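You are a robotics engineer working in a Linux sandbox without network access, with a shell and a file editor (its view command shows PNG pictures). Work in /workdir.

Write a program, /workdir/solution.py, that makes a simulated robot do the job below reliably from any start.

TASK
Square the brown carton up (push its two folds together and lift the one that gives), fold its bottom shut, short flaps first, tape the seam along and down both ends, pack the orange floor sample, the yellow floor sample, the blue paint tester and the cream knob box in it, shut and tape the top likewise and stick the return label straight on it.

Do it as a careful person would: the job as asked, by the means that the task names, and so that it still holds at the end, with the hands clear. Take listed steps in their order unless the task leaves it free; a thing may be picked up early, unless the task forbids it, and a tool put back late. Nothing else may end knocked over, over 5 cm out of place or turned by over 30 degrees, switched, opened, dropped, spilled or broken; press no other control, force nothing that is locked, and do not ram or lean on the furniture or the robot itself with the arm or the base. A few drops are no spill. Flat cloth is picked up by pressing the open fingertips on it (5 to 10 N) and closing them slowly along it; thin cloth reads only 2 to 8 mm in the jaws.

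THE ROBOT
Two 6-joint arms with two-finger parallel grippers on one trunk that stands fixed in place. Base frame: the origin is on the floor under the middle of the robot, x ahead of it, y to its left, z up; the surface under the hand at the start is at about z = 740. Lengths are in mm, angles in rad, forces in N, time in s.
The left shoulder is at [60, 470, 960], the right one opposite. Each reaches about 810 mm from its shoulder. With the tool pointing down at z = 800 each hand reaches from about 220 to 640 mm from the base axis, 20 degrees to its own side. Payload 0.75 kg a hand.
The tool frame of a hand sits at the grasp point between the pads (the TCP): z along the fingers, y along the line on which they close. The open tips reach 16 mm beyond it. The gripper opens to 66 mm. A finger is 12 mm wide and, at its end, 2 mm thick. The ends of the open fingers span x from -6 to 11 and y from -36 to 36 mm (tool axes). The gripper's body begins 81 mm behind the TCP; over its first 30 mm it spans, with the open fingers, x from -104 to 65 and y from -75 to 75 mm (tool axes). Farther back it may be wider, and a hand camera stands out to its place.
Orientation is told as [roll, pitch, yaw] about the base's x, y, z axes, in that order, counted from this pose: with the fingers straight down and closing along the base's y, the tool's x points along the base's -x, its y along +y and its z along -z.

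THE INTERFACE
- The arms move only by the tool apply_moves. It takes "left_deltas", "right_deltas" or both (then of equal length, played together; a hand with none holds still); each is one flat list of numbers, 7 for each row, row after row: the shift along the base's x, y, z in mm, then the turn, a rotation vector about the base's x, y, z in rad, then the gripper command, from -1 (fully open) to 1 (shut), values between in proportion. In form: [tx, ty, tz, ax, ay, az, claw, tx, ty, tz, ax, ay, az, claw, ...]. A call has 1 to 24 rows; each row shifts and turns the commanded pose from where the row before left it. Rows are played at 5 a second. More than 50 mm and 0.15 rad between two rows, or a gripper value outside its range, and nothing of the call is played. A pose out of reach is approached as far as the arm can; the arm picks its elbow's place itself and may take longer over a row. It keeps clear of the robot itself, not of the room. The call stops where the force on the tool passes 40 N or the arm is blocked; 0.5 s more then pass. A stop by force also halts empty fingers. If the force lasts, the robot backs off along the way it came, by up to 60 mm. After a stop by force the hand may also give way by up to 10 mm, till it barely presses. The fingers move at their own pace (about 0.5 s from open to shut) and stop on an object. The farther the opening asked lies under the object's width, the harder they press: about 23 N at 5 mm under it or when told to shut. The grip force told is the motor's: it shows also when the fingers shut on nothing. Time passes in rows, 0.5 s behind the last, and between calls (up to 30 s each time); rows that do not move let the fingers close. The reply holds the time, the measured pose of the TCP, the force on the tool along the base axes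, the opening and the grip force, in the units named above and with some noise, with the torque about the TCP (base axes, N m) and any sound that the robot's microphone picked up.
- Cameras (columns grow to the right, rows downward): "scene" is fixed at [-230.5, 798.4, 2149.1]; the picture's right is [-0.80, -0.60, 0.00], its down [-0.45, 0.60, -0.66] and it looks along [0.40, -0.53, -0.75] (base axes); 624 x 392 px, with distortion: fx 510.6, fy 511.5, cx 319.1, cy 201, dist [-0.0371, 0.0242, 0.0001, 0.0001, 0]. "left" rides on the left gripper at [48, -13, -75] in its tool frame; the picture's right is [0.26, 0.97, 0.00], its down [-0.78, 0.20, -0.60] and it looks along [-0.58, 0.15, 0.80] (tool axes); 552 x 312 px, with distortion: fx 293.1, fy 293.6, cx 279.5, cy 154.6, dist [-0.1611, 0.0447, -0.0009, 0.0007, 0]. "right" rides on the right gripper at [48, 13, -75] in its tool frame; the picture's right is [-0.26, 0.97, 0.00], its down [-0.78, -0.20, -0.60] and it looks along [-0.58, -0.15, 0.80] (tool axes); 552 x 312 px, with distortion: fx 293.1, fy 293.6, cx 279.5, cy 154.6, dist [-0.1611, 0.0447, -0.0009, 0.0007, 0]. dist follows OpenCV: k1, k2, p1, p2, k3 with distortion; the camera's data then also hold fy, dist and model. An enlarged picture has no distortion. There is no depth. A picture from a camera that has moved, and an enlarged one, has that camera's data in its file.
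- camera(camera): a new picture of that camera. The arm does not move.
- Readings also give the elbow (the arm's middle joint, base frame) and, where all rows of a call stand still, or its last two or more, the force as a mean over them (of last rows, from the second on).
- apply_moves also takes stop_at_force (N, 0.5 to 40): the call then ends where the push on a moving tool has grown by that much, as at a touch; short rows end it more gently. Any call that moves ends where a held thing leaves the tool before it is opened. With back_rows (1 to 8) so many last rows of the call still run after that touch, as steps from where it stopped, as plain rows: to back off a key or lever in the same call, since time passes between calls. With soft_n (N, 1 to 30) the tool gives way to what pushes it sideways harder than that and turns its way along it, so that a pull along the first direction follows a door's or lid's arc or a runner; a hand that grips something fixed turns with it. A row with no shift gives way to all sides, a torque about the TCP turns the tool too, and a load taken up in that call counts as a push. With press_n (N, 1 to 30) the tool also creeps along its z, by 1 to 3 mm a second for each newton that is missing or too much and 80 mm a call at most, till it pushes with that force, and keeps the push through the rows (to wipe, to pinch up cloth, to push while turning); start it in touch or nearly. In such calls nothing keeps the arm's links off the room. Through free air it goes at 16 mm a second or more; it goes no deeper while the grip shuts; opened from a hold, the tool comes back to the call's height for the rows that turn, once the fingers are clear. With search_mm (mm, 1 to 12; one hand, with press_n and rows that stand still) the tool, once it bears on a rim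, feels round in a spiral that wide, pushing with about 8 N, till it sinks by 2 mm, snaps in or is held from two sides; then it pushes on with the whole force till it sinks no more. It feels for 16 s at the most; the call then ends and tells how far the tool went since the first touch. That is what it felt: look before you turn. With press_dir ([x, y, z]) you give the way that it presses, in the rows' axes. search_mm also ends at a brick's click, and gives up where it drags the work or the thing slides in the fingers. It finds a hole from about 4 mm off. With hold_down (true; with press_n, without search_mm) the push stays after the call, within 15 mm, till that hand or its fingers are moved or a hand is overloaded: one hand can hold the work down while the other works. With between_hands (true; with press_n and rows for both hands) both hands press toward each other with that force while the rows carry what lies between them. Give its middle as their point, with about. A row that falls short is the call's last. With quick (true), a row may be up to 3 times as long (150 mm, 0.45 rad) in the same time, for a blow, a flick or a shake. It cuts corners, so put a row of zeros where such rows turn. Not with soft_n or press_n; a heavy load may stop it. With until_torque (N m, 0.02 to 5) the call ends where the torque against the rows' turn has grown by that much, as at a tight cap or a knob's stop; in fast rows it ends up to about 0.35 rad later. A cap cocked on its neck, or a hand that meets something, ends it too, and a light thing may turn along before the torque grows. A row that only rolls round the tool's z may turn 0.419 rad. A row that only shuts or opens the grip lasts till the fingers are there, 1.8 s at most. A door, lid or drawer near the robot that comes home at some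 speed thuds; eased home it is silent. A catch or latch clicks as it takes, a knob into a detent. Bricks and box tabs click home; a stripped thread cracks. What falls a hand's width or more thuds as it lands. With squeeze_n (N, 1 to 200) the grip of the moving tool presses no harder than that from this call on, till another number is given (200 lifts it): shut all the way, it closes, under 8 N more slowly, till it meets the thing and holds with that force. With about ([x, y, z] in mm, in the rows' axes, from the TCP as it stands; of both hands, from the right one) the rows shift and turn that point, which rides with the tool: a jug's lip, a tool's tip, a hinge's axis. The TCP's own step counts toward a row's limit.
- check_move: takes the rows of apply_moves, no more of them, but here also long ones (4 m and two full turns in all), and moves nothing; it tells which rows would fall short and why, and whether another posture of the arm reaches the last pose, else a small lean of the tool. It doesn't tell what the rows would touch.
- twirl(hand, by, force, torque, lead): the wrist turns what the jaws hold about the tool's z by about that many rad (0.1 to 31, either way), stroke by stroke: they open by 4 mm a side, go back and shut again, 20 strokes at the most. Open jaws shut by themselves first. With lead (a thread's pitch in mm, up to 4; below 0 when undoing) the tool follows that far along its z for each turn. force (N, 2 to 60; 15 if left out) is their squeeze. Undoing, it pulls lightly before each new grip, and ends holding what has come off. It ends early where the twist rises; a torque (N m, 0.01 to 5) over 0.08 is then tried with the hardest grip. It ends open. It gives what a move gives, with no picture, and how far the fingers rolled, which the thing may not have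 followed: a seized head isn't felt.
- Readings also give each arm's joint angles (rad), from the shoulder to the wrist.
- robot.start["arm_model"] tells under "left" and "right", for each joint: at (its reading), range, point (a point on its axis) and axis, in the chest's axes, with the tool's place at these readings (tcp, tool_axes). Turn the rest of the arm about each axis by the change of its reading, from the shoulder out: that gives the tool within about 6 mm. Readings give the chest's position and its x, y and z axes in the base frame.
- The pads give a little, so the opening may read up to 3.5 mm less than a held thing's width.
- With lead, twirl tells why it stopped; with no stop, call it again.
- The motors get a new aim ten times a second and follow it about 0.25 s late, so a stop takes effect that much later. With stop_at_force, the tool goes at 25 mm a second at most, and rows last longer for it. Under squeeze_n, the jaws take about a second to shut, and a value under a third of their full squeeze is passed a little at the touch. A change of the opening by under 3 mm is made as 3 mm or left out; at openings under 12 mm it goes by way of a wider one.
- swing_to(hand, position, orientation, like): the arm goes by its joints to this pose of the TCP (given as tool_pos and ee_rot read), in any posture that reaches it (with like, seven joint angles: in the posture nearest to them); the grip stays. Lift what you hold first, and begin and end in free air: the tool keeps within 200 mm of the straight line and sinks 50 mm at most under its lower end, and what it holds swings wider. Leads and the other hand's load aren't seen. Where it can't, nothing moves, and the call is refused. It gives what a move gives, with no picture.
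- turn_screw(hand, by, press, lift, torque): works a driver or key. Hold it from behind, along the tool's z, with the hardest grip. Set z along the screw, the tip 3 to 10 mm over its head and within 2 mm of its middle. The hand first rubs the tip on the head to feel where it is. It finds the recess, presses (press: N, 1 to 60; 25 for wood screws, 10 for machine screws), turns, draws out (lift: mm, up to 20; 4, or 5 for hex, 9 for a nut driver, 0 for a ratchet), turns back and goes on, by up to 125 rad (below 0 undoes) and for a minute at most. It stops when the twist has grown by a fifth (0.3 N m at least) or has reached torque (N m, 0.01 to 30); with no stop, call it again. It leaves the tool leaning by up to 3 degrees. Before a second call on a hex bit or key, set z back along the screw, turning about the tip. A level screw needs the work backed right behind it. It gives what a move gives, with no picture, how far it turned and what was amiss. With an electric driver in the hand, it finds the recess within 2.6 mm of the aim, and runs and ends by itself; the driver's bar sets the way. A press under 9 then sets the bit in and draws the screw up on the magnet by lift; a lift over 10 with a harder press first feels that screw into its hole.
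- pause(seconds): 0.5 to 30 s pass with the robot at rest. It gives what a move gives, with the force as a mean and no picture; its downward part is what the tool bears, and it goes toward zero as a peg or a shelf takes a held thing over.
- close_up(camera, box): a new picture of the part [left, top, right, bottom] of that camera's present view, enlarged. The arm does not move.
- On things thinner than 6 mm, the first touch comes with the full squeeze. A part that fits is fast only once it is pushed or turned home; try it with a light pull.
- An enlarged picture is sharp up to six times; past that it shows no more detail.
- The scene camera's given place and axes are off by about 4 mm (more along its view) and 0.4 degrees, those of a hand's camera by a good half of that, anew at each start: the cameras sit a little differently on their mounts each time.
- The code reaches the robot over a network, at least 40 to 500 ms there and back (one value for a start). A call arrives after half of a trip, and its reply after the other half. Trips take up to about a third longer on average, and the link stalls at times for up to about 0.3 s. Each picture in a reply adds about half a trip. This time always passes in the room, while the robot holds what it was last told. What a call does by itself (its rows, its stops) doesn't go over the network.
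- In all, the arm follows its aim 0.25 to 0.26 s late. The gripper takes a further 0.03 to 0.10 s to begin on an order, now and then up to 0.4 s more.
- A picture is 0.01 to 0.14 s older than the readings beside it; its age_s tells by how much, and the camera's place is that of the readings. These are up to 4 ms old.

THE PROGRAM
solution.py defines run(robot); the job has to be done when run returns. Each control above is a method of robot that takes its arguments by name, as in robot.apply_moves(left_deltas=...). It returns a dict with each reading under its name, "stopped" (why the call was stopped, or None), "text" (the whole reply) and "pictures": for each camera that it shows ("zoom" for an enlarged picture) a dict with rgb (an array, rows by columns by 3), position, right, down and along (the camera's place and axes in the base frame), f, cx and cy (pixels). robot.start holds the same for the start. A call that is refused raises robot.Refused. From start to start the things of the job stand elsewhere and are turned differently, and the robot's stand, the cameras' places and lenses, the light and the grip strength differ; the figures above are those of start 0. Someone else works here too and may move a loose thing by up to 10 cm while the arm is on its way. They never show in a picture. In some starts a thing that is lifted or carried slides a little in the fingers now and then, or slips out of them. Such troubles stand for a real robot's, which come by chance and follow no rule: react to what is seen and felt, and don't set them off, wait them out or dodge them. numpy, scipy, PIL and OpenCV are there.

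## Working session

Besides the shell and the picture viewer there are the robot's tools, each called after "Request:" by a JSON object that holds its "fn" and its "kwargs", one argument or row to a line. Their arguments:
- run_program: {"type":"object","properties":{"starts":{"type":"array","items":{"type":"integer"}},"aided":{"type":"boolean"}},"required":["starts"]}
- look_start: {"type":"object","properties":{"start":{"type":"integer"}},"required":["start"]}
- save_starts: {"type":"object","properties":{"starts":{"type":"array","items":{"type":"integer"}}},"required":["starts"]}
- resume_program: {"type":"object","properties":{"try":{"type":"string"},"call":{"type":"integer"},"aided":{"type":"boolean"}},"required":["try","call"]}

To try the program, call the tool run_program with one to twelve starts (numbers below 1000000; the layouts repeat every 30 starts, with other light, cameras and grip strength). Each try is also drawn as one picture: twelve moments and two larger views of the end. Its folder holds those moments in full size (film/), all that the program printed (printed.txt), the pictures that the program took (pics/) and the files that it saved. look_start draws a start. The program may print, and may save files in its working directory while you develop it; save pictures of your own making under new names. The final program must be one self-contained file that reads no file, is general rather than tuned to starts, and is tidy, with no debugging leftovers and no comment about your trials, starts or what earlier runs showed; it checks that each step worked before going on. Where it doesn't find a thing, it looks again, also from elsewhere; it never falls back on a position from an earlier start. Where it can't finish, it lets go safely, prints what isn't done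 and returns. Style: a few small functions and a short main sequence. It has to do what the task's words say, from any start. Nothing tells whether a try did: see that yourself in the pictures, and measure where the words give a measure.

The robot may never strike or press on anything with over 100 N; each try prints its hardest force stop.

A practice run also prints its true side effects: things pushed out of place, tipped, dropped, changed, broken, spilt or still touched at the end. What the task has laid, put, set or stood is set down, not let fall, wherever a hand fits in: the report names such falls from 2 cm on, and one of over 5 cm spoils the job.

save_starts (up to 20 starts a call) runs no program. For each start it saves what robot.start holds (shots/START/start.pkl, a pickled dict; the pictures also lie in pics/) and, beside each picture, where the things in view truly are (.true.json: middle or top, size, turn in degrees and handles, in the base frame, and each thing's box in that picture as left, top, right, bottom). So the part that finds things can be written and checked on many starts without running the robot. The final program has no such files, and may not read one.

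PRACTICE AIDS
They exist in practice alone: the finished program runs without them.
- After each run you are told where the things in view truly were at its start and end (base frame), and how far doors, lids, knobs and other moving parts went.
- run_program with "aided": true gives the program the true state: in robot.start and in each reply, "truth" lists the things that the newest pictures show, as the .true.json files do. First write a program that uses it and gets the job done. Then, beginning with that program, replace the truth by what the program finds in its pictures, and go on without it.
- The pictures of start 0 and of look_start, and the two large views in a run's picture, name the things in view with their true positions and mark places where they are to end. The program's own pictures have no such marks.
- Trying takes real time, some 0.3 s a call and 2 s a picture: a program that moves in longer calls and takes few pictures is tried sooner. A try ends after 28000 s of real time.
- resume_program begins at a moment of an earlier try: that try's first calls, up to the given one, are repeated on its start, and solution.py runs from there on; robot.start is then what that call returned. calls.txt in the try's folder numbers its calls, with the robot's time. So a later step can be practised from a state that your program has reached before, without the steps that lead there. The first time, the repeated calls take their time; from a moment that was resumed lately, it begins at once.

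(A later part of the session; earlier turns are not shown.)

```bash
cd /workdir; ls; cat src/8_tape.py
```

```text
__pycache__
build.py
core.py
dev.py
fake.py
fake2.py
geo.py
harness.py
lib.py
pics
prog.py
runs
shots
sight.py
solution.py
src
start0
steps.py
tmp


# ---------------------------------------------------------------- the tape gun and the label

HANDLE, ROLLER = np.array([-98, -27, 35.0]), np.array([103, -59.5, 29])
PEEL = shift(-5, 0, 27), shift(-11, 0, 52), shift(-21, 0, 82), shift(-41, 0, 132)
DROOP = 31
GUN_SKEWS = 0, 6, -6, 10, -10, 14, -14, 17, -17


class HeldGun(Thing):
    """The tape gun in the jaws; its joint is the angle by which it droops about the pads."""

    def __init__(self, arm):
        super().__init__("tape gun", arm.load.boxes[1:], values=(0, 0, 0, DROOP))
        self.base = arm.pose() @ inverse(lean(0, 0, 180)) @ shift(z=-11)

    def frame(self, droop):
        return turn("y", droop) @ shift(z=11) @ shift(*-HANDLE)

    def shape(self, joints):
        return self.frame(*joints) @ self.boxes


def gun_pose(rim, y, z, swing_by):
    """The gun's pose when it hangs with its roller at this place in the plane of the seam."""
    return rim @ shift(0, y, z) @ turn("x", -swing_by) @ turn("z", 180) @ turn("y", 90) @ shift(*-ROLLER)


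def measure_gun(cell):
    """Sees how far the gun droops in the right hand."""
    arm, others = cell.right, cell.solids()
    held = HeldGun(arm)
    views = [cell.scene_view(corners(held.solids())), cell.hand_view(cell.left), cell.hand_view(arm)]
    poses, outline = [view.pose for view in views], Outline(held.solids(), 5)
    swing(views, held, outline, {3: (12, 75)}, others)
    held.values, _ = refine(views, outline, lambda values: (poses, held.solids(values)), held.values, held.values,
                            [1, 0, 0, 5], (8, 5, 3, 2), others)
    arm.grasp = inverse(held.pose() @ held.frame(held.values[3])) @ arm.pose()
    cell.droop = max(cell.droop, held.values[3])
    return held.values[3]


def take_gun(cell):
    """Takes the gun by its handle and lifts it till it hangs free."""
    arm, grasp = cell.right, shift(*HANDLE) @ lean(0, 0, 180)
    pick_up(cell, arm, cell.gun, [grasp], GUN_SKEWS, 200)
    arm.grasp = grasp @ turn("y", DROOP)
    cell.go(arm, shift(z=55) @ arm.goal, step=12)
    cell.go(arm, shift(z=230) @ arm.goal, step=25)
    measure_gun(cell)


def hang_gun(cell):
    """Holds the gun upright beside the carton. If it droops too far, the hand tips over till it slips back."""
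    arm, tip = cell.right, 0
    hanging = gun_pose(rim_frame(cell.carton), -220, 40, 0) @ shift(*HANDLE) @ lean(0, 0, 180) @ turn("y", DROOP)
    for attempt in range(4):
        cell.travel(arm, hanging, step=20)
        droop = measure_gun(cell)
        if droop < DROOP + 8:
            return
        tip = tip + droop - DROOP if attempt else 90 - cell.droop
        cell.go(arm, hanging @ turn("y", -min(tip, 60)), step=12, wait=3)
    raise Trouble("the gun hangs askew")


def put_gun_back(cell):
    """Stands the gun on its nose where it lay, and lowers its handle."""
    arm, gun = cell.right, cell.gun
    arm.contact = TIP
    grasp = shift(*arm.grasp[:3, 3]) @ lean(0, 0, 180)
    _, askew = choose(cell, arm, gun, [grasp], skews=GUN_SKEWS)
    pose, length = gun.pose() @ askew, ROLLER[0] + 12 - grasp[0, 3]

    def raised(angle):
        sin, cos = sincos(angle)
        return shift(*pose[:3, 0] * length * (1 - cos) + [0, 0, length * sin]) @ pose

    droop = cell.droop or DROOP
    arm.grasp = grasp @ turn("y", droop)
    cell.travel(arm, shift(z=110) @ raised(droop), step=20)
    cell.go(arm, shift(z=25) @ raised(droop), step=20)
    cell.go(arm, *map(raised, np.linspace(droop, 0, 5)), step=10, free=False)
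    place = pose @ inverse(grasp)
    release(cell, arm, [*place[:2, 3], yaw_of(place)], 34)
    cell.go(arm, shift(z=110) @ pose)


def roller_lag(cell):
    """How far the roller trails its goal: across the seam, along it and upward."""
    arm = cell.right
    return apply(arm.goal - arm.pose(), arm.contact) @ cell.carton.pose()[:3, :3]


def roll(cell, *stations, wait=0):
    """Takes the roller through stations (y, z, swing, push along y and z); tells whether tape was heard to run."""
    arm, rim = cell.right, rim_frame(cell.carton)
    arm.contact = apply(inverse(arm.grasp), ROLLER)
    cell.go(arm, *[gun_pose(rim, *station[:3]) @ arm.grasp for station in stations], step=6, free=False,
            push=[rim[:3, :3] @ [0, *station[3:]] for station in stations], wait=wait)
    if np.linalg.norm(roller_lag(cell)) > 26:
        raise Trouble("the roller left its track")
    return bool(re.search(r"\brip\b", cell.reply["text"]))


def start_tape(cell):
    """Presses the tape's end on the carton's right end and rolls up that wall."""
    arm, rim = cell.right, rim_frame(cell.carton)
    for press in (7, 8, 9):
        hang_gun(cell)
        cell.settle({arm: gun_pose(rim, -143, -32, -52) @ arm.grasp}, step=20)
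        heard = roll(cell, (-125, -32, -52, 0, 0), (-125, -32, -52, press, 0), wait=3)
        if roll(cell, (-125, -10, -52, press, 0)) or heard:
            roll(cell, (-125, 14, -52, press, 0), wait=2)
            return
        roll(cell, (-160, -10, -45, 0, 0))
    raise Trouble("the tape does not take")


def run_tape(cell):
    """Rolls the gun along the seam and down the left end, while the left hand makes way and holds the carton."""
    left, rim = cell.left, rim_frame(cell.carton)
    roll(cell, (-125, 18, -48, 2, 1), (-124, 29, -35, 0, 1))
    clear = 29 + np.clip(roller_lag(cell)[2], 0, 12)
    roll(cell, (-122, clear, -30, 0, 1), (-102, clear, -10, 1, 1))
    onset = -102 + np.clip(roller_lag(cell)[1], 0, 14)
    roll(cell, (onset, clear - 2, -8, 1, 1), (onset, 18.5, -5, 1, -8), wait=2)
    roll(cell, (15, 18.5, 0, 1, -8))
    cell.go(left, shift(z=25) @ left.goal, push=[0, 0, 0], step=8)
    left.opening, hold = 0, rim @ tip_at([55, 65, 6.5], lean(-150, 42))
    cell.go(left, rim @ tip_at([75, 115, 50], lean(-150, 42)))
    roll(cell, (85, 18.5, 10, 1, -8))
    cell.go(left, shift(z=25) @ hold)
    cell.go(left, hold, push=[0, 0, -16], step=5, free=False)
    roll(cell, (106, 18.5, 20, 1, -7))
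    roll(cell, (108, 18.5, 25, 0, 0), (130, 18, 40, 0, 0), (134, 7, 50, 0, 1))
    for press in (7, 9):
        heard = roll(cell, (125, 7, 50, -press, 1), wait=3)
        if roll(cell, (125, -10, 53, -press, 0)) or heard:
            break
    roll(cell, (125, -36, 55, -press, -1))


def draw_off(cell):
    """Draws the gun away from the carton, which cuts the tape, and then the hand that holds the flaps."""
    (left, right), rim = cell.arms, rim_frame(cell.carton)
    _, y, z = apply(inverse(rim) @ right.pose() @ inverse(right.grasp), ROLLER)
    way = [(y, 60, 0)] if z > 12 or abs(y) < 100 else np.array([(148, z, 45), (180, -10, 25), (185, 50, 5)]) * [np.sign(y), 1, np.sign(y)]
    cell.go(right, *[gun_pose(rim, *station) @ right.grasp for station in way], push=[0, 0, 0], step=6)
    cell.go(left, shift(z=25) @ left.goal, push=[0, 0, 0], step=8)
    cell.go(left, shift(-20, 120, 40) @ left.goal)
    cell.travel(left, rest_pose(left))
    cell.go(right, *[gun_pose(rim, y, 130, 0) @ right.grasp for y in (min(way[-1][0], 150), -220)])


def tape_shows(cell):
    """For each length of the strip, from the right end to the left, whether it is more orange than the card beside it."""
    rim, solids = rim_frame(cell.carton), cell.carton.solids()
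    track = [(-114, -27), (-114, -6), *[(y, 7.5) for y in np.linspace(-101, 101, 12)], (114, -6), (114, -27)]
    points = apply(rim, grid((-15, -9, 9, 15, -42, -34, 34, 42), [0], [0]) + np.insert(track, 0, 0, axis=1)[:, None])
    shows = np.zeros(len(track), bool)
    for attempt, arm in product(range(2), cell.arms):
        if not shows.all():
            view = look(cell, arm, apply(rim, [0, 80 * arm.side, 0]), 270, attempt, rim[:3, :3] @ [0, 0.7 * arm.side, 0.7])
            tones = np.log(view.at(cv2.blur(view.rgb, (3, 3)), view.project(points)) + 6.0) @ [1, 0, -1]
            clear = view.shows(points.reshape(-1, 3), solids).reshape(-1, 8).all(1)
            shows |= clear & (np.median(tones[:, :4], 1) - np.median(tones[:, 4:], 1) > 0.25)
    return shows


def stick_label(cell):
    """Peels the label off its feeder by its free end and lays it on the near flap, far end first."""
    (left, right), rim = cell.arms, rim_frame(cell.carton)

    def room(grasp):
        way = [cell.label.pose() @ pose for pose in (grasp @ shift(z=-40), grasp, *PEEL @ grasp)]
        return min(cell.room(right, way, [cell.label], 22), 18)

    grasps = [tip_at([-46, 0, 73], lean(azimuth, tilt, 90)) for azimuth in (0, -8, 8, -16, 16, -25, 25, 35) for tilt in (68, 60, 52)]
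    grasp, pinch = hover(cell, right, cell.label, sorted(grasps, key=room, reverse=True))
    cell.settle({right: shift(z=8) @ pinch @ shift(z=-40)})
    cell.settle({right: pinch}, step=6)
    cell.grip({right: 0})
    cell.go(right, *[cell.label.pose() @ peel @ grasp for peel in PEEL], step=8)

    def over(y, z):
        return rim @ tip_at([-36, y, 6.5 + z], lean(90 + np.degrees(np.arctan2(grasp[1, 2], grasp[0, 2])), 66, 90))

    cell.travel(right, over(-30, 130), step=15)
    cell.settle({right: over(-28, 75)})
    cell.go(right, over(-30, 55), over(-35, 40), over(-40, 25), over(-43, 12), over(-44, 3), step=4, free=False)
    left.opening, hold = 0, rim @ tip_at([-36, 20, 6.5], lean(-90, 30))
    cell.travel(left, shift(z=60) @ hold)
    cell.go(left, shift(z=8) @ hold)
    cell.go(left, hold, push=[0, 0, -8], step=4, free=False)
    cell.grip({right: 14})
    cell.go(right, over(-52, 8), over(-70, 10), step=3)
    cell.go(right, over(-130, 60))
    cell.go(left, shift(z=15) @ hold, push=[0, 0, 0])
    left.opening = 48
    for y in (45, 15, -15, -45):
        spot = rim @ tip_at([-36, y, 6.5], lean(-90, 30))
        cell.go(left, shift(z=15) @ spot)
        cell.go(left, spot, push=[0, 0, -8], step=5, free=False)
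        cell.go(left, shift(z=15) @ spot, push=[0, 0, 0])
    cell.go(left, shift(z=70) @ spot)


def label_shows(cell):
    """Whether the label is seen to lie straight on the carton's top."""
    label = Thing("label", [upright(0, 0, 114, 76, 0, 0.6)], colour="white", turning=45, values=(-36, 0, 90))
    label.base = rim_frame(cell.carton) @ shift(z=6.5)
    views = [look(cell, arm, label.pose()[:3, 3], 260, side=(0, 0, 1)) for arm in cell.arms]
    fit = likeness(views, label, 40, 30, cell.solids())
    return fit > 0.7 and abs(label.values[2] - 90) < 10
```

```bash
cd /workdir; cat tmp/l.sh; ls runs 2>/dev/null | tail -8; ls -d */ | head -30; W=220 tmp/l.sh 084_start14 'checkpoint 5' | cut -c1-220 | head -120
```

```text
#!/bin/bash
# l.sh run [from-regex [grep -v pattern]] : compact log
f=/workdir/runs/$1/log.txt; echo "== $1"; sed -n "/${2:-.}/,\$p" $f | grep -vE "${3:-search|is_there|pick_up|^ |Traceback|set_down|release}" | sed -E 's/  */ /g; s/\[ /[/g; s/\.([] ])/\1/g; s/ [bf]tf:-?[12]\b//g; s/; the commanded pose is now.*one//; s/\(the readings are from after the stop\)//; s/out of reach, approached as far as the arm can: row [0-9]+/OOR/' | cut -c1-${W:-160}
083_start1
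083_start14
083_start17
083_start26
084_start1
084_start14
084_start17
084_start26
__pycache__/
pics/
runs/
shots/
src/
start0/
tmp/
== 084_start14
202/547 == checkpoint 5 after fold the short bottom flaps
224/598 fold_long_flaps l err[-2 1 -0] w65 r err[-2 4 -6] w28 | [330 -133 871] -46.0/90 bbf:91 fbf:90 lbf:96 lw:90 rbf:96
228/607 watch_carton fit 0.84 [387 -77 43 92 90 95 90 96] | [330 -133 871] -46.0/90 bbf:91 fbf:91 lbf:97 lw:90 rbf:96
246/640 measure_gun droop 49 grip 25.7 21.7 true 49
251/653 measure_gun droop 46 grip 25.5 21.7 true 49
256/663 measure_gun droop 31 grip 26.0 21.7 true 34
260/674 roll [-125 -32] read [-1 -120 -39] [4 -10 -7] rip
261/676 roll [-125 -10] read [-3 -117 -21] [1 -6 -9]
262/678 roll [-125 14] read [-2 -116 5] [1 -5 -9] rip
263/682 roll [-124 29] read [1 -120 26] [6 -6 -4]
264/687 roll [-102 32] read [1 -89 29] [8 -4 -2]
265/690 roll [-102 19] read [-3 -96 22] [6 -3 8] rip
266/696 roll [15 19] read [-0 18 22] [-4 -2 9] rip, rip, rip
269/706 roll [85 19] read [-3 97 22] [-4 -3 8] rip, rip, rip
272/713 roll [106 19] read [-4 106 20] [-3 -4 5]
274/720 roll [134 7] read [1 135 11] [-7 -9 -5]
275/722 roll [125 7] read [5 115 19] [6 13 -0]
276/724 roll [125 -10] read [3 117 17] [-5 1 4]
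276/724 run_tape TROUBLE the roller left its track
278/734 roll [117 60] read [-1 116 51] [7 4 -2]
282/748 ~ heard: snap ['draw_off:1535', 'play:649']
291/774 put_gun_back l err[1 0 3] w20 r err[-2 -1 -1] w52 | [355 -136 871] -36.0/90 bbf:91 fbf:91 lbf:98 lw:90 rbf:97
296/788 let_go
300/796 watch_carton fit 0.85 [402 -71 53 92 90 95 90 96] | [355 -136 871] -36.0/90 bbf:91 fbf:91 lbf:98 lw:90 rbf:97
309/823 tape_shows ##############..
316/846 watch_carton fit 0.77 [400 -75 52 92 90 95 90 96] | [354 -139 871] -36.0/90 bbf:91 fbf:91 lbf:98 lw:90 rbf:97
334/879 measure_gun droop 52 grip 25.8 21.7 true 53
339/891 measure_gun droop 51 grip 26.0 21.7 true 52
344/900 measure_gun droop 30 grip 25.8 21.7 true 32
347/911 roll [-125 -32] read [1 -119 -39] [3 -9 -6]
348/912 roll [-125 -10] read [0 -116 -20] [2 -7 -9]
349/915 roll [-160 -10] read [2 -157 -10] [-7 9 -4]
350/916 !! stopped in row 4 (right hand): the force on the tool passed its limit at 40 N ; the commanded pose is now the me ['travel:712', 'play:649']
352/927 roll [-185 50] read [6 -183 50] [2 -2 -7]
365/961 put_gun_back l err[-1 1 3] w66 r err[-2 -0 6] w52 | [354 -140 871] -36.0/90 bbf:91 fbf:91 lbf:97 lw:90 rbf:97
370/976 let_go
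375/987 watch_carton fit 0.84 [401 -74 53 92 90 95 90 96] | [354 -140 871] -36.0/90 bbf:91 fbf:91 lbf:97 lw:90 rbf:97
386/1018 tape_shows ##############..
393/1040 watch_carton fit 0.78 [401 -77 53 92 90 95 90 96] | [354 -142 871] -36.0/90 bbf:91 fbf:91 lbf:97 lw:90 rbf:97
408/1070 measure_gun droop 54 grip 25.9 21.7 true 53
413/1082 measure_gun droop 51 grip 25.2 21.7 true 53
418/1091 measure_gun droop 32 grip 26.1 21.7 true 34
422/1102 roll [-125 -32] read [-0 -120 -39] [5 -10 -6]
423/1104 roll [-125 -10] read [0 -117 -21] [3 -6 -8]
424/1106 roll [-160 -10] read [-2 -159 -9] [-6 9 -5]
425/1108 !! stopped in row 4 (right hand): the force on the tool passed its limit at 40 N ; the commanded pose is now the me ['travel:712', 'play:649']
427/1118 roll [-185 50] read [6 -184 50] [2 -3 -7]
440/1151 put_gun_back l err[-0 0 3] w66 r err[-5 1 6] w52 | [355 -141 871] -36.0/90 bbf:91 fbf:91 lbf:96 lw:90 rbf:96
445/1165 let_go
450/1176 watch_carton fit 0.83 [403 -76 53 92 90 95 90 96] | [355 -141 871] -36.0/90 bbf:91 fbf:91 lbf:96 lw:90 rbf:96
461/1208 tape_shows ##############..
461/1208 STOP in shut and tape the bottom Trouble('shut and tape: a move was stopped (stopped in row 4 (right hand): the force on the tool passed its limit at 40 N )') 
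469/1229 let_go
```

```bash
cd /workdir; for s in 17 26 1; do W=150 tmp/l.sh 084_start$s 'checkpoint 5' 'search|is_there|pick_up|^ |Traceback|set_down|release|let_go' | head -48; done
```

```text
== 084_start17
251/535 == checkpoint 5 after fold the short bottom flaps
273/578 fold_long_flaps l err[-2 1 -1] w65 r err[-3 1 -1] w28 | [342 -107 871] -39.0/90 bbf:90 fbf:90 lbf:95 lw:88 rbf:95
277/585 watch_carton fit 0.91 [389 -48 50 90 90 97 90 96] | [342 -106 871] -39.0/90 bbf:90 fbf:90 lbf:95 lw:88 rbf:95
293/607 measure_gun droop 54 grip 32.6 21.6 true 53
298/617 measure_gun droop 51 grip 32.6 21.6 true 52
303/624 measure_gun droop 39 grip 32.8 21.6 true 40
306/631 roll [-125 -32] read [-1 -126 -38] [8 -17 -5] rip
307/632 roll [-125 -10] read [-2 -121 -20] [3 -7 -8]
308/634 roll [-125 14] read [-2 -120 5] [2 -7 -8] rip
309/638 roll [-124 29] read [1 -122 24] [10 -8 -3] rip
310/642 roll [-102 34] read [2 -91 29] [10 -4 -1]
311/645 roll [-102 19] read [-2 -99 20] [5 -4 10] rip
312/650 roll [15 19] read [-3 14 20] [3 -2 8] rip, rip, rip
315/659 roll [85 19] read [-3 87 21] [-4 -3 6] rip, rip
318/665 roll [106 19] read [-3 102 20] [-2 -3 3] rip
320/671 roll [134 7] read [1 132 13] [-7 -8 -6]
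321/673 roll [125 7] read [6 112 20] [9 16 -0]
322/675 roll [125 -10] read [5 113 20] [2 8 6]
322/675 run_tape TROUBLE the roller left its track
324/684 roll [113 60] read [0 111 53] [1 -0 -7]
328/696 ~ right hand OOR (row 15: the arm is stretched; short by 17.0 mm and 0.0 rad) ['draw_off:1535', 'play:649']
328/696 ~ heard: snap ['draw_off:1535', 'play:649']
331/700 ~ right hand OOR (row 1: the arm is stretched; short by 18.0 mm and 0.122 rad) ['travel:712', 'play:649']
339/718 put_gun_back l err[1 -1 -2] w20 r err[-2 -0 3] w52 | [341 -108 871] -39.0/90 bbf:90 fbf:90 lbf:95 lw:88 rbf:95
348/735 watch_carton fit 0.86 [389 -49 50 90 90 97 90 96] | [341 -108 871] -39.0/90 bbf:90 fbf:90 lbf:95 lw:88 rbf:95
358/759 tape_shows ##############..
364/776 watch_carton fit 0.79 [388 -51 49 90 90 97 90 96] | [340 -110 871] -39.0/90 bbf:90 fbf:90 lbf:95 lw:88 rbf:95
382/800 measure_gun droop 54 grip 33.6 21.6 true 53
387/810 measure_gun droop 51 grip 33.1 21.6 true 53
392/816 measure_gun droop 33 grip 32.5 21.6 true 34
396/824 roll [-125 -32] read [-0 -125 -39] [7 -14 -6] rip
397/826 roll [-125 -10] read [-2 -121 -21] [1 -6 -9]
398/828 roll [-125 14] read [-1 -120 3] [2 -7 -8] rip
399/831 roll [-124 29] read [1 -118 25] [6 -5 -5] rip
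400/836 roll [-102 33] read [1 -91 31] [8 -4 -1]
401/838 roll [-102 19] read [-4 -99 21] [5 -3 8]
402/843 roll [15 19] read [-3 12 21] [-1 -2 5] rip, rip, rip
405/852 roll [85 19] read [-1 83 21] [-4 -3 6] rip, rip
408/858 roll [106 19] read [-3 99 20] [-4 -4 3] rip
410/864 roll [134 7] read [2 132 15] [-6 -8 -6]
411/866 ~ heard: snap ['roll:1481', 'play:649']
411/866 roll [125 7] read [9 78 21] [11 9 -3] snap
411/866 run_tape TROUBLE the roller left its track
413/876 roll [78 60] read [-0 76 55] [2 -0 -7]
427/911 put_gun_back l err[-0 -0 3] w20 r err[-1 1 1] w52 | [342 -109 871] -39.0/90 bbf:90 fbf:90 lbf:95 lw:88 rbf:95
436/928 watch_carton fit 0.88 [389 -50 50 90 90 97 90 96] | [342 -109 871] -39.0/90 bbf:90 fbf:90 lbf:95 lw:88 rbf:95
446/952 tape_shows ##############..
== 084_start26
223/482 == checkpoint 5 after fold the short bottom flaps
245/523 fold_long_flaps l err[-2 0 -2] w65 r err[-4 3 -4] w28 | [321 -140 871] -46.0/90 bbf:90 fbf:90 lbf:95 lw:89 rbf:94
249/530 watch_carton fit 0.87 [391 -79 44 89 90 95 90 95] | [321 -140 871] -46.0/90 bbf:90 fbf:90 lbf:95 lw:89 rbf:94
267/554 measure_gun droop 63 grip 24.5 21.6 true 62
272/563 measure_gun droop 60 grip 25.2 21.6 true 63
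277/569 measure_gun droop 36 grip 25.1 21.6 true 37
281/576 roll [-125 -32] read [-0 -119 -38] [5 -10 -5]
282/577 roll [-125 -10] read [-1 -117 -20] [0 -6 -8] rip
283/579 roll [-125 14] read [-2 -116 5] [2 -6 -9] rip
284/583 roll [-124 29] read [3 -119 27] [8 -7 -3]
285/588 roll [-102 31] read [1 -91 30] [8 -3 -1]
286/590 roll [-102 19] read [-3 -100 22] [5 -4 10] rip
287/595 roll [15 19] read [-0 14 23] [-3 -4 8] rip, rip, rip
290/604 roll [85 19] read [-2 79 22] [-4 -3 8] rip, rip, rip
293/609 roll [106 19] read [-5 99 19] [-5 -4 3] rip
295/616 roll [134 7] read [0 130 13] [-7 -9 -7]
296/617 roll [125 7] read [9 111 26] [9 15 2] rip
297/619 roll [125 -10] read [6 115 23] [2 10 9]
297/619 run_tape TROUBLE the roller left its track
299/628 roll [115 60] read [-4 111 46] [2 1 -8]
303/640 ~ heard: snap ['draw_off:1535', 'play:649']
313/662 put_gun_back l err[-0 1 4] w20 r err[-1 -3 9] w52 | [321 -142 871] -46.0/90 bbf:91 fbf:90 lbf:96 lw:89 rbf:94
322/682 watch_carton fit 0.86 [390 -81 45 89 90 95 90 95] | [321 -142 871] -46.0/90 bbf:91 fbf:90 lbf:96 lw:89 rbf:97
334/714 tape_shows ##############..
340/727 watch_carton fit 0.79 [392 -82 44 89 90 95 90 95] | [321 -144 871] -46.0/90 bbf:91 fbf:90 lbf:96 lw:89 rbf:97
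358/751 measure_gun droop 60 grip 24.7 21.6 true 59
363/761 measure_gun droop 63 grip 25.2 21.6 true 63
368/767 measure_gun droop 40 grip 24.8 21.6 true 40
373/774 measure_gun droop 20 grip 24.9 21.6 true 20
376/781 roll [-125 -32] read [-2 -117 -39] [6 -10 -7] rip
377/782 roll [-125 -10] read [-2 -114 -21] [0 -4 -9]
378/784 roll [-125 14] read [-1 -114 4] [0 -4 -9]
379/787 roll [-124 29] read [1 -122 28] [6 -6 -5]
380/792 roll [-102 30] read [-0 -92 29] [5 -3 -3]
381/794 roll [-102 19] read [-4 -99 21] [4 -4 6] snap, rip
382/799 roll [15 19] read [-4 17 21] [-5 -3 6] rip, rip, rip, rip
385/808 roll [85 19] read [-2 82 21] [-4 -2 7] rip, rip, rip
388/814 roll [106 19] read [-5 101 18] [-4 -3 3]
390/820 roll [134 7] read [-1 132 11] [-5 -6 -5]
391/822 roll [125 7] read [6 113 22] [6 11 0] rip
392/823 roll [125 -10] read [5 117 20] [-1 7 7]
392/823 run_tape TROUBLE the roller left its track
394/832 roll [117 60] read [-3 114 50] [2 2 -6]
398/844 ~ heard: snap ['draw_off:1535', 'play:649']
408/866 put_gun_back l err[1 -1 1] w20 r err[-2 -5 8] w52 | [326 -144 871] -45.0/90 bbf:91 fbf:90 lbf:95 lw:89 rbf:97
417/885 watch_carton fit 0.89 [393 -81 46 89 90 95 90 95] | [326 -144 871] -45.0/90 bbf:91 fbf:90 lbf:95 lw:89 rbf:98
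431/928 tape_shows ##############..
== 084_start1
273/642 == checkpoint 5 after fold the short bottom flaps
295/688 fold_long_flaps l err[-1 2 -1] w65 r err[-3 3 -4] w28 | [323 -137 871] -45.0/90 bbf:90 fbf:90 lbf:96 lw:88 rbf:94
299/696 watch_carton fit 0.87 [391 -78 44 90 90 95 90 96] | [324 -137 871] -45.0/90 bbf:90 fbf:90 lbf:96 lw:88 rbf:94
316/722 measure_gun droop 43 grip 27.0 21.7 true 43
321/734 measure_gun droop 54 grip 27.4 21.7 true 56
326/742 measure_gun droop 48 grip 26.4 21.7 true 49
332/754 measure_gun droop 27 grip 27.0 21.7 true 27
336/763 roll [-125 -32] read [-2 -125 -38] [5 -11 -5] rip
337/765 roll [-125 -10] read [-3 -119 -21] [0 -5 -8]
338/767 roll [-125 14] read [-3 -118 5] [1 -3 -9] rip
339/771 roll [-124 29] read [0 -122 28] [6 -6 -4]
340/775 roll [-102 30] read [-0 -93 31] [7 -4 -2]
341/778 roll [-102 19] read [-4 -100 21] [4 -4 8] rip
342/783 roll [15 18] read [-2 12 22] [-4 -2 6] rip, rip, rip
345/793 roll [85 18] read [-2 79 23] [-4 -3 7] rip, rip, rip
348/799 roll [106 18] read [-5 96 21] [-4 -4 4]
350/806 roll [134 7] read [0 131 13] [-7 -8 -6]
351/808 roll [125 7] read [6 112 23] [6 14 -0] rip
352/809 roll [125 -10] read [6 115 23] [1 8 7]
352/809 run_tape TROUBLE the roller left its track
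354/819 roll [115 60] read [-2 110 54] [6 4 -2]
368/858 put_gun_back l err[0 -1 2] w20 r err[-2 -0 0] w52 | [324 -136 871] -45.0/90 bbf:90 fbf:90 lbf:95 lw:88 rbf:94
378/882 watch_carton fit 0.84 [391 -77 45 90 90 95 90 96] | [324 -136 871] -45.0/90 bbf:90 fbf:90 lbf:95 lw:88 rbf:95
390/917 tape_shows ###############.
396/930 watch_carton fit 0.78 [391 -80 44 90 90 95 90 96] | [322 -140 871] -45.0/90 bbf:90 fbf:90 ftf:3 lbf:95 lw:88 rbf:95
414/957 measure_gun droop 40 grip 26.7 21.7 true 40
419/969 measure_gun droop 50 grip 27.1 21.7 true 52
424/977 measure_gun droop 48 grip 27.0 21.7 true 49
430/989 measure_gun droop 32 grip 27.2 21.7 true 32
433/997 roll [-125 -32] read [0 -126 -38] [5 -13 -6] rip
434/999 roll [-125 -10] read [-1 -119 -19] [1 -6 -9]
435/1001 roll [-125 14] read [-1 -118 5] [2 -5 -8] rip
436/1005 roll [-124 29] read [2 -119 27] [6 -5 -5]
437/1010 roll [-102 31] read [-0 -91 29] [6 -3 -3]
438/1012 roll [-102 18] read [-0 -98 27] [4 -4 10] rip
439/1017 roll [15 18] read [1 15 27] [-4 -2 10] rip, rip, rip, rip
442/1027 roll [85 18] read [1 75 28] [-3 -4 10] rip, rip
445/1033 roll [106 18] read [-3 94 22] [-4 -3 5] rip
447/1040 roll [134 7] read [2 133 12] [-8 -9 -6]
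448/1042 roll [125 7] read [7 117 25] [7 16 1] rip
449/1044 roll [125 -10] read [4 108 -2] [-2 0 -3] rip
450/1046 roll [125 -36] read [3 108 -32] [-0 4 -2]
451/1046 run_tape l err[-2 2 4] w0 r err[15 -3 -1] w24 | [324 -140 871] -45.0/90 bbf:90 fbf:90 lbf:95 lw:88 rbf:95
452/1052 ~ heard: snap ['draw_off:1531', 'play:649']
453/1054 roll [185 50] read [0 184 43] [8 6 -1]
465/1090 put_gun_back l err[-4 2 8] w0 r err[-3 -1 -0] w52 | [326 -138 871] -45.0/90 bbf:90 fbf:90 lbf:95 lw:88 rbf:95
470/1105 watch_carton fit 0.84 [392 -79 45 90 90 95 90 96] | [326 -138 871] -45.0/90 bbf:90 fbf:90 lbf:95 lw:88 rbf:95
```

```bash
cd /workdir; cat src/9_main.py
```

```text
# ---------------------------------------------------------------- the job

FLAPS = NEAR, RIGHT_FLAP, FAR, LEFT_FLAP
FLAT_PLACES = (462, -20, 0), (456, -20, -1), (460, -8, 0), (458, 4, 0), (455, -10, -4)
TAPING_STANDS = np.array([(386, -82, 47), (386, -66, 50), (390, -52, 53)])
FIRST_STAND, LYING, PACKING_STAND, LABELLING_STAND = (395, -50, 0), (467, -40, 0), (385, 40, 0), (400, 10, 15)


def let_go(cell):
    """Sets down what the hands hold, opens them and takes them out of the way."""
    for arm in cell.arms:
        if arm.load and arm.width() < breadth(arm.load) - 8:
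            arm.load = None
        with suppress(Trouble):
            if arm.load is cell.gun:
                put_gun_back(cell)
            elif arm.load:
                set_down(cell, arm, arm.load.values)
        with suppress(Trouble):
            if arm.load:
                cell.go(arm, shift(z=TABLE - arm.goal[2, 3]) @ arm.goal, step=5, stop_at_force=12)
            arm.load, pinching = None, arm.opening == 0 and arm.width() > 1
            cell.go(arm, arm.pose(), push=[0, 0, 0], step=8, free=False)
            cell.grip({arm: min(arm.width() + 20, OPEN)}, squeeze_n=200)
            if arm.clearance([arm.joints()], cell.obstacles(arm)) < 40:
                cell.go(arm, shift(z=10 if pinching else 50) @ arm.goal @ shift(z=-50 * pinching), step=12)
        arm.contact = TIP
    for arm in cell.arms:
        with suppress(Trouble):
            cell.travel(arm, rest_pose(arm))


def until(cell, done, step, *variants):
    """Tries a step in one variant after the other until a check says that it is done."""
    problem = "it did not take"
    for variant in variants:
        try:
            step(cell, *variant)
        except Trouble as trouble:
            problem = trouble
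            let_go(cell)
        if done():
            return
    raise Trouble(f"{step.__name__.replace('_', ' ')}: {problem}")


def seen(cell, joints=None):
    """The carton's values as fresh pictures show them."""
    if not watch_carton(cell, cell.arms, joints or {}):
        raise Trouble("the carton is not as expected")
    return cell.carton.values


def clear_bench(cell):
    """Brings the goods out of the carton's way and into the left hand's reach, the easiest first."""
    failures = dict.fromkeys(cell.goods, 0)
    for _ in range(20):
        stages = {thing: difficulty(cell, thing) for thing in cell.goods}
        cell.reserved = np.array([*WORK_AREA, *[corridor(cell, thing) for thing in stages if stages[thing] == 2]])
        waiting = [thing for thing in cell.goods if not is_ready(cell, thing)]
        if not waiting:
            return
        thing = min(waiting, key=lambda thing: (failures[thing], stages[thing], -thing.values[1]))
        try:
            bring_on(cell, thing, stages[thing])
        except Trouble:
            failures[thing] += 1
            let_go(cell)
    raise Trouble("the goods could not be laid ready")


def roomiest(cell, places, size, enough):
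    """The first of some places where the carton has enough room beside the other things, or else the best."""
    others = cell.solids([cell.carton])
    return max(places, key=lambda place: min(apart(np.array([on_table(*place) @ upright(0, 0, *size, 0, 120)]), others), enough))


def square_up(cell):
    place = roomiest(cell, FLAT_PLACES, (262, 380), 6)
    seen(cell)
    until(cell, lambda: (abs(seen(cell)[:3] - place) < [10, 12, 4]).all(), slide, *[[place]] * 4)
    until(cell, lambda: seen(cell, {FAR: (-70, 0)})[FAR] < -22, raise_flap, [2.5], [0.5], [4.5], [2.5], [-1])
    until(cell, lambda: 82 < seen(cell, {WALL: (0, 110), FAR: (-70, 10)})[WALL] < 102, lift_wall, [], [])


def stand(cell, place):
    def stands():
        seen(cell, {WALL: (80, 100), **{k: (-45 * (k == FAR) - 15, 20) for k in FLAPS}})
        return cell.carton.pitch

    until(cell, stands, stand_up, [place], [place])


def shut_short_flaps(cell):
    short = [RIGHT_FLAP, LEFT_FLAP]
    until(cell, lambda: seen(cell, {k: (40, 115) for k in short})[short].min() > 83, fold_short_flaps, [], [], [])


def shut_and_tape(cell):
    if cell.carton.values[NEAR] < 90:
        fold_long_flaps(cell, roomiest(cell, TAPING_STANDS - [0, 0, 6 * cell.carton.sealed], (166, 226), 20))
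    else:
        cell.travel(cell.left, holding_pose(rim_frame(cell.carton), 90, 30))
        press_shut(cell)
    watch_carton(cell, [cell.right], {}, 15, 6)
    take_gun(cell)
    try:
        start_tape(cell)
        run_tape(cell)
    finally:
        draw_off(cell)
    put_gun_back(cell)


def is_taped(cell):
    shows = tape_shows(cell) if watch_carton(cell, cell.arms, {}) else np.zeros(1, bool)
    if shows.sum() < 5:
        seen(cell, {NEAR: (-60, 80), FAR: (-60, 80)})
    return shows.all()


def seal(cell):
    until(cell, lambda: is_taped(cell), shut_and_tape, [], [], [])


def turn_over(cell):
    lay_down(cell, LYING)
    seen(cell)
    stand(cell, PACKING_STAND)


def pack(cell):
    cell.travel(cell.right, rest_pose(cell.right))
    for thing in cell.goods:
        until(cell, lambda: thing not in cell.things, stow, *[[thing]] * 3)
    seen(cell)


def label(cell):
    slide(cell, LABELLING_STAND)
    seen(cell)
    cell.travel(cell.left, rest_pose(cell.left))
    until(cell, lambda: label_shows(cell), stick_label, [])


STEPS = [("find the things", lambda cell: survey(cell)), ("lay the goods ready", clear_bench), ("square the carton", square_up),
         ("stand it up", lambda cell: stand(cell, FIRST_STAND)), ("fold the short bottom flaps", shut_short_flaps),
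         ("shut and tape the bottom", seal),
         ("turn it over", turn_over), ("pack it", pack), ("fold the short top flaps", shut_short_flaps),
         ("shut and tape the top", seal),
         ("label it", label), ("clear the hands", rest)]


def run(robot):
    cell = Cell(robot)
    for number, (_, step) in enumerate(STEPS):
        try:
            step(cell)
        except (Trouble, robot.Refused) as trouble:
            print(f"Stopped, since {trouble}. Not done:", ", ".join(name for name, _ in STEPS[number:]))
            let_go(cell)
            return
```

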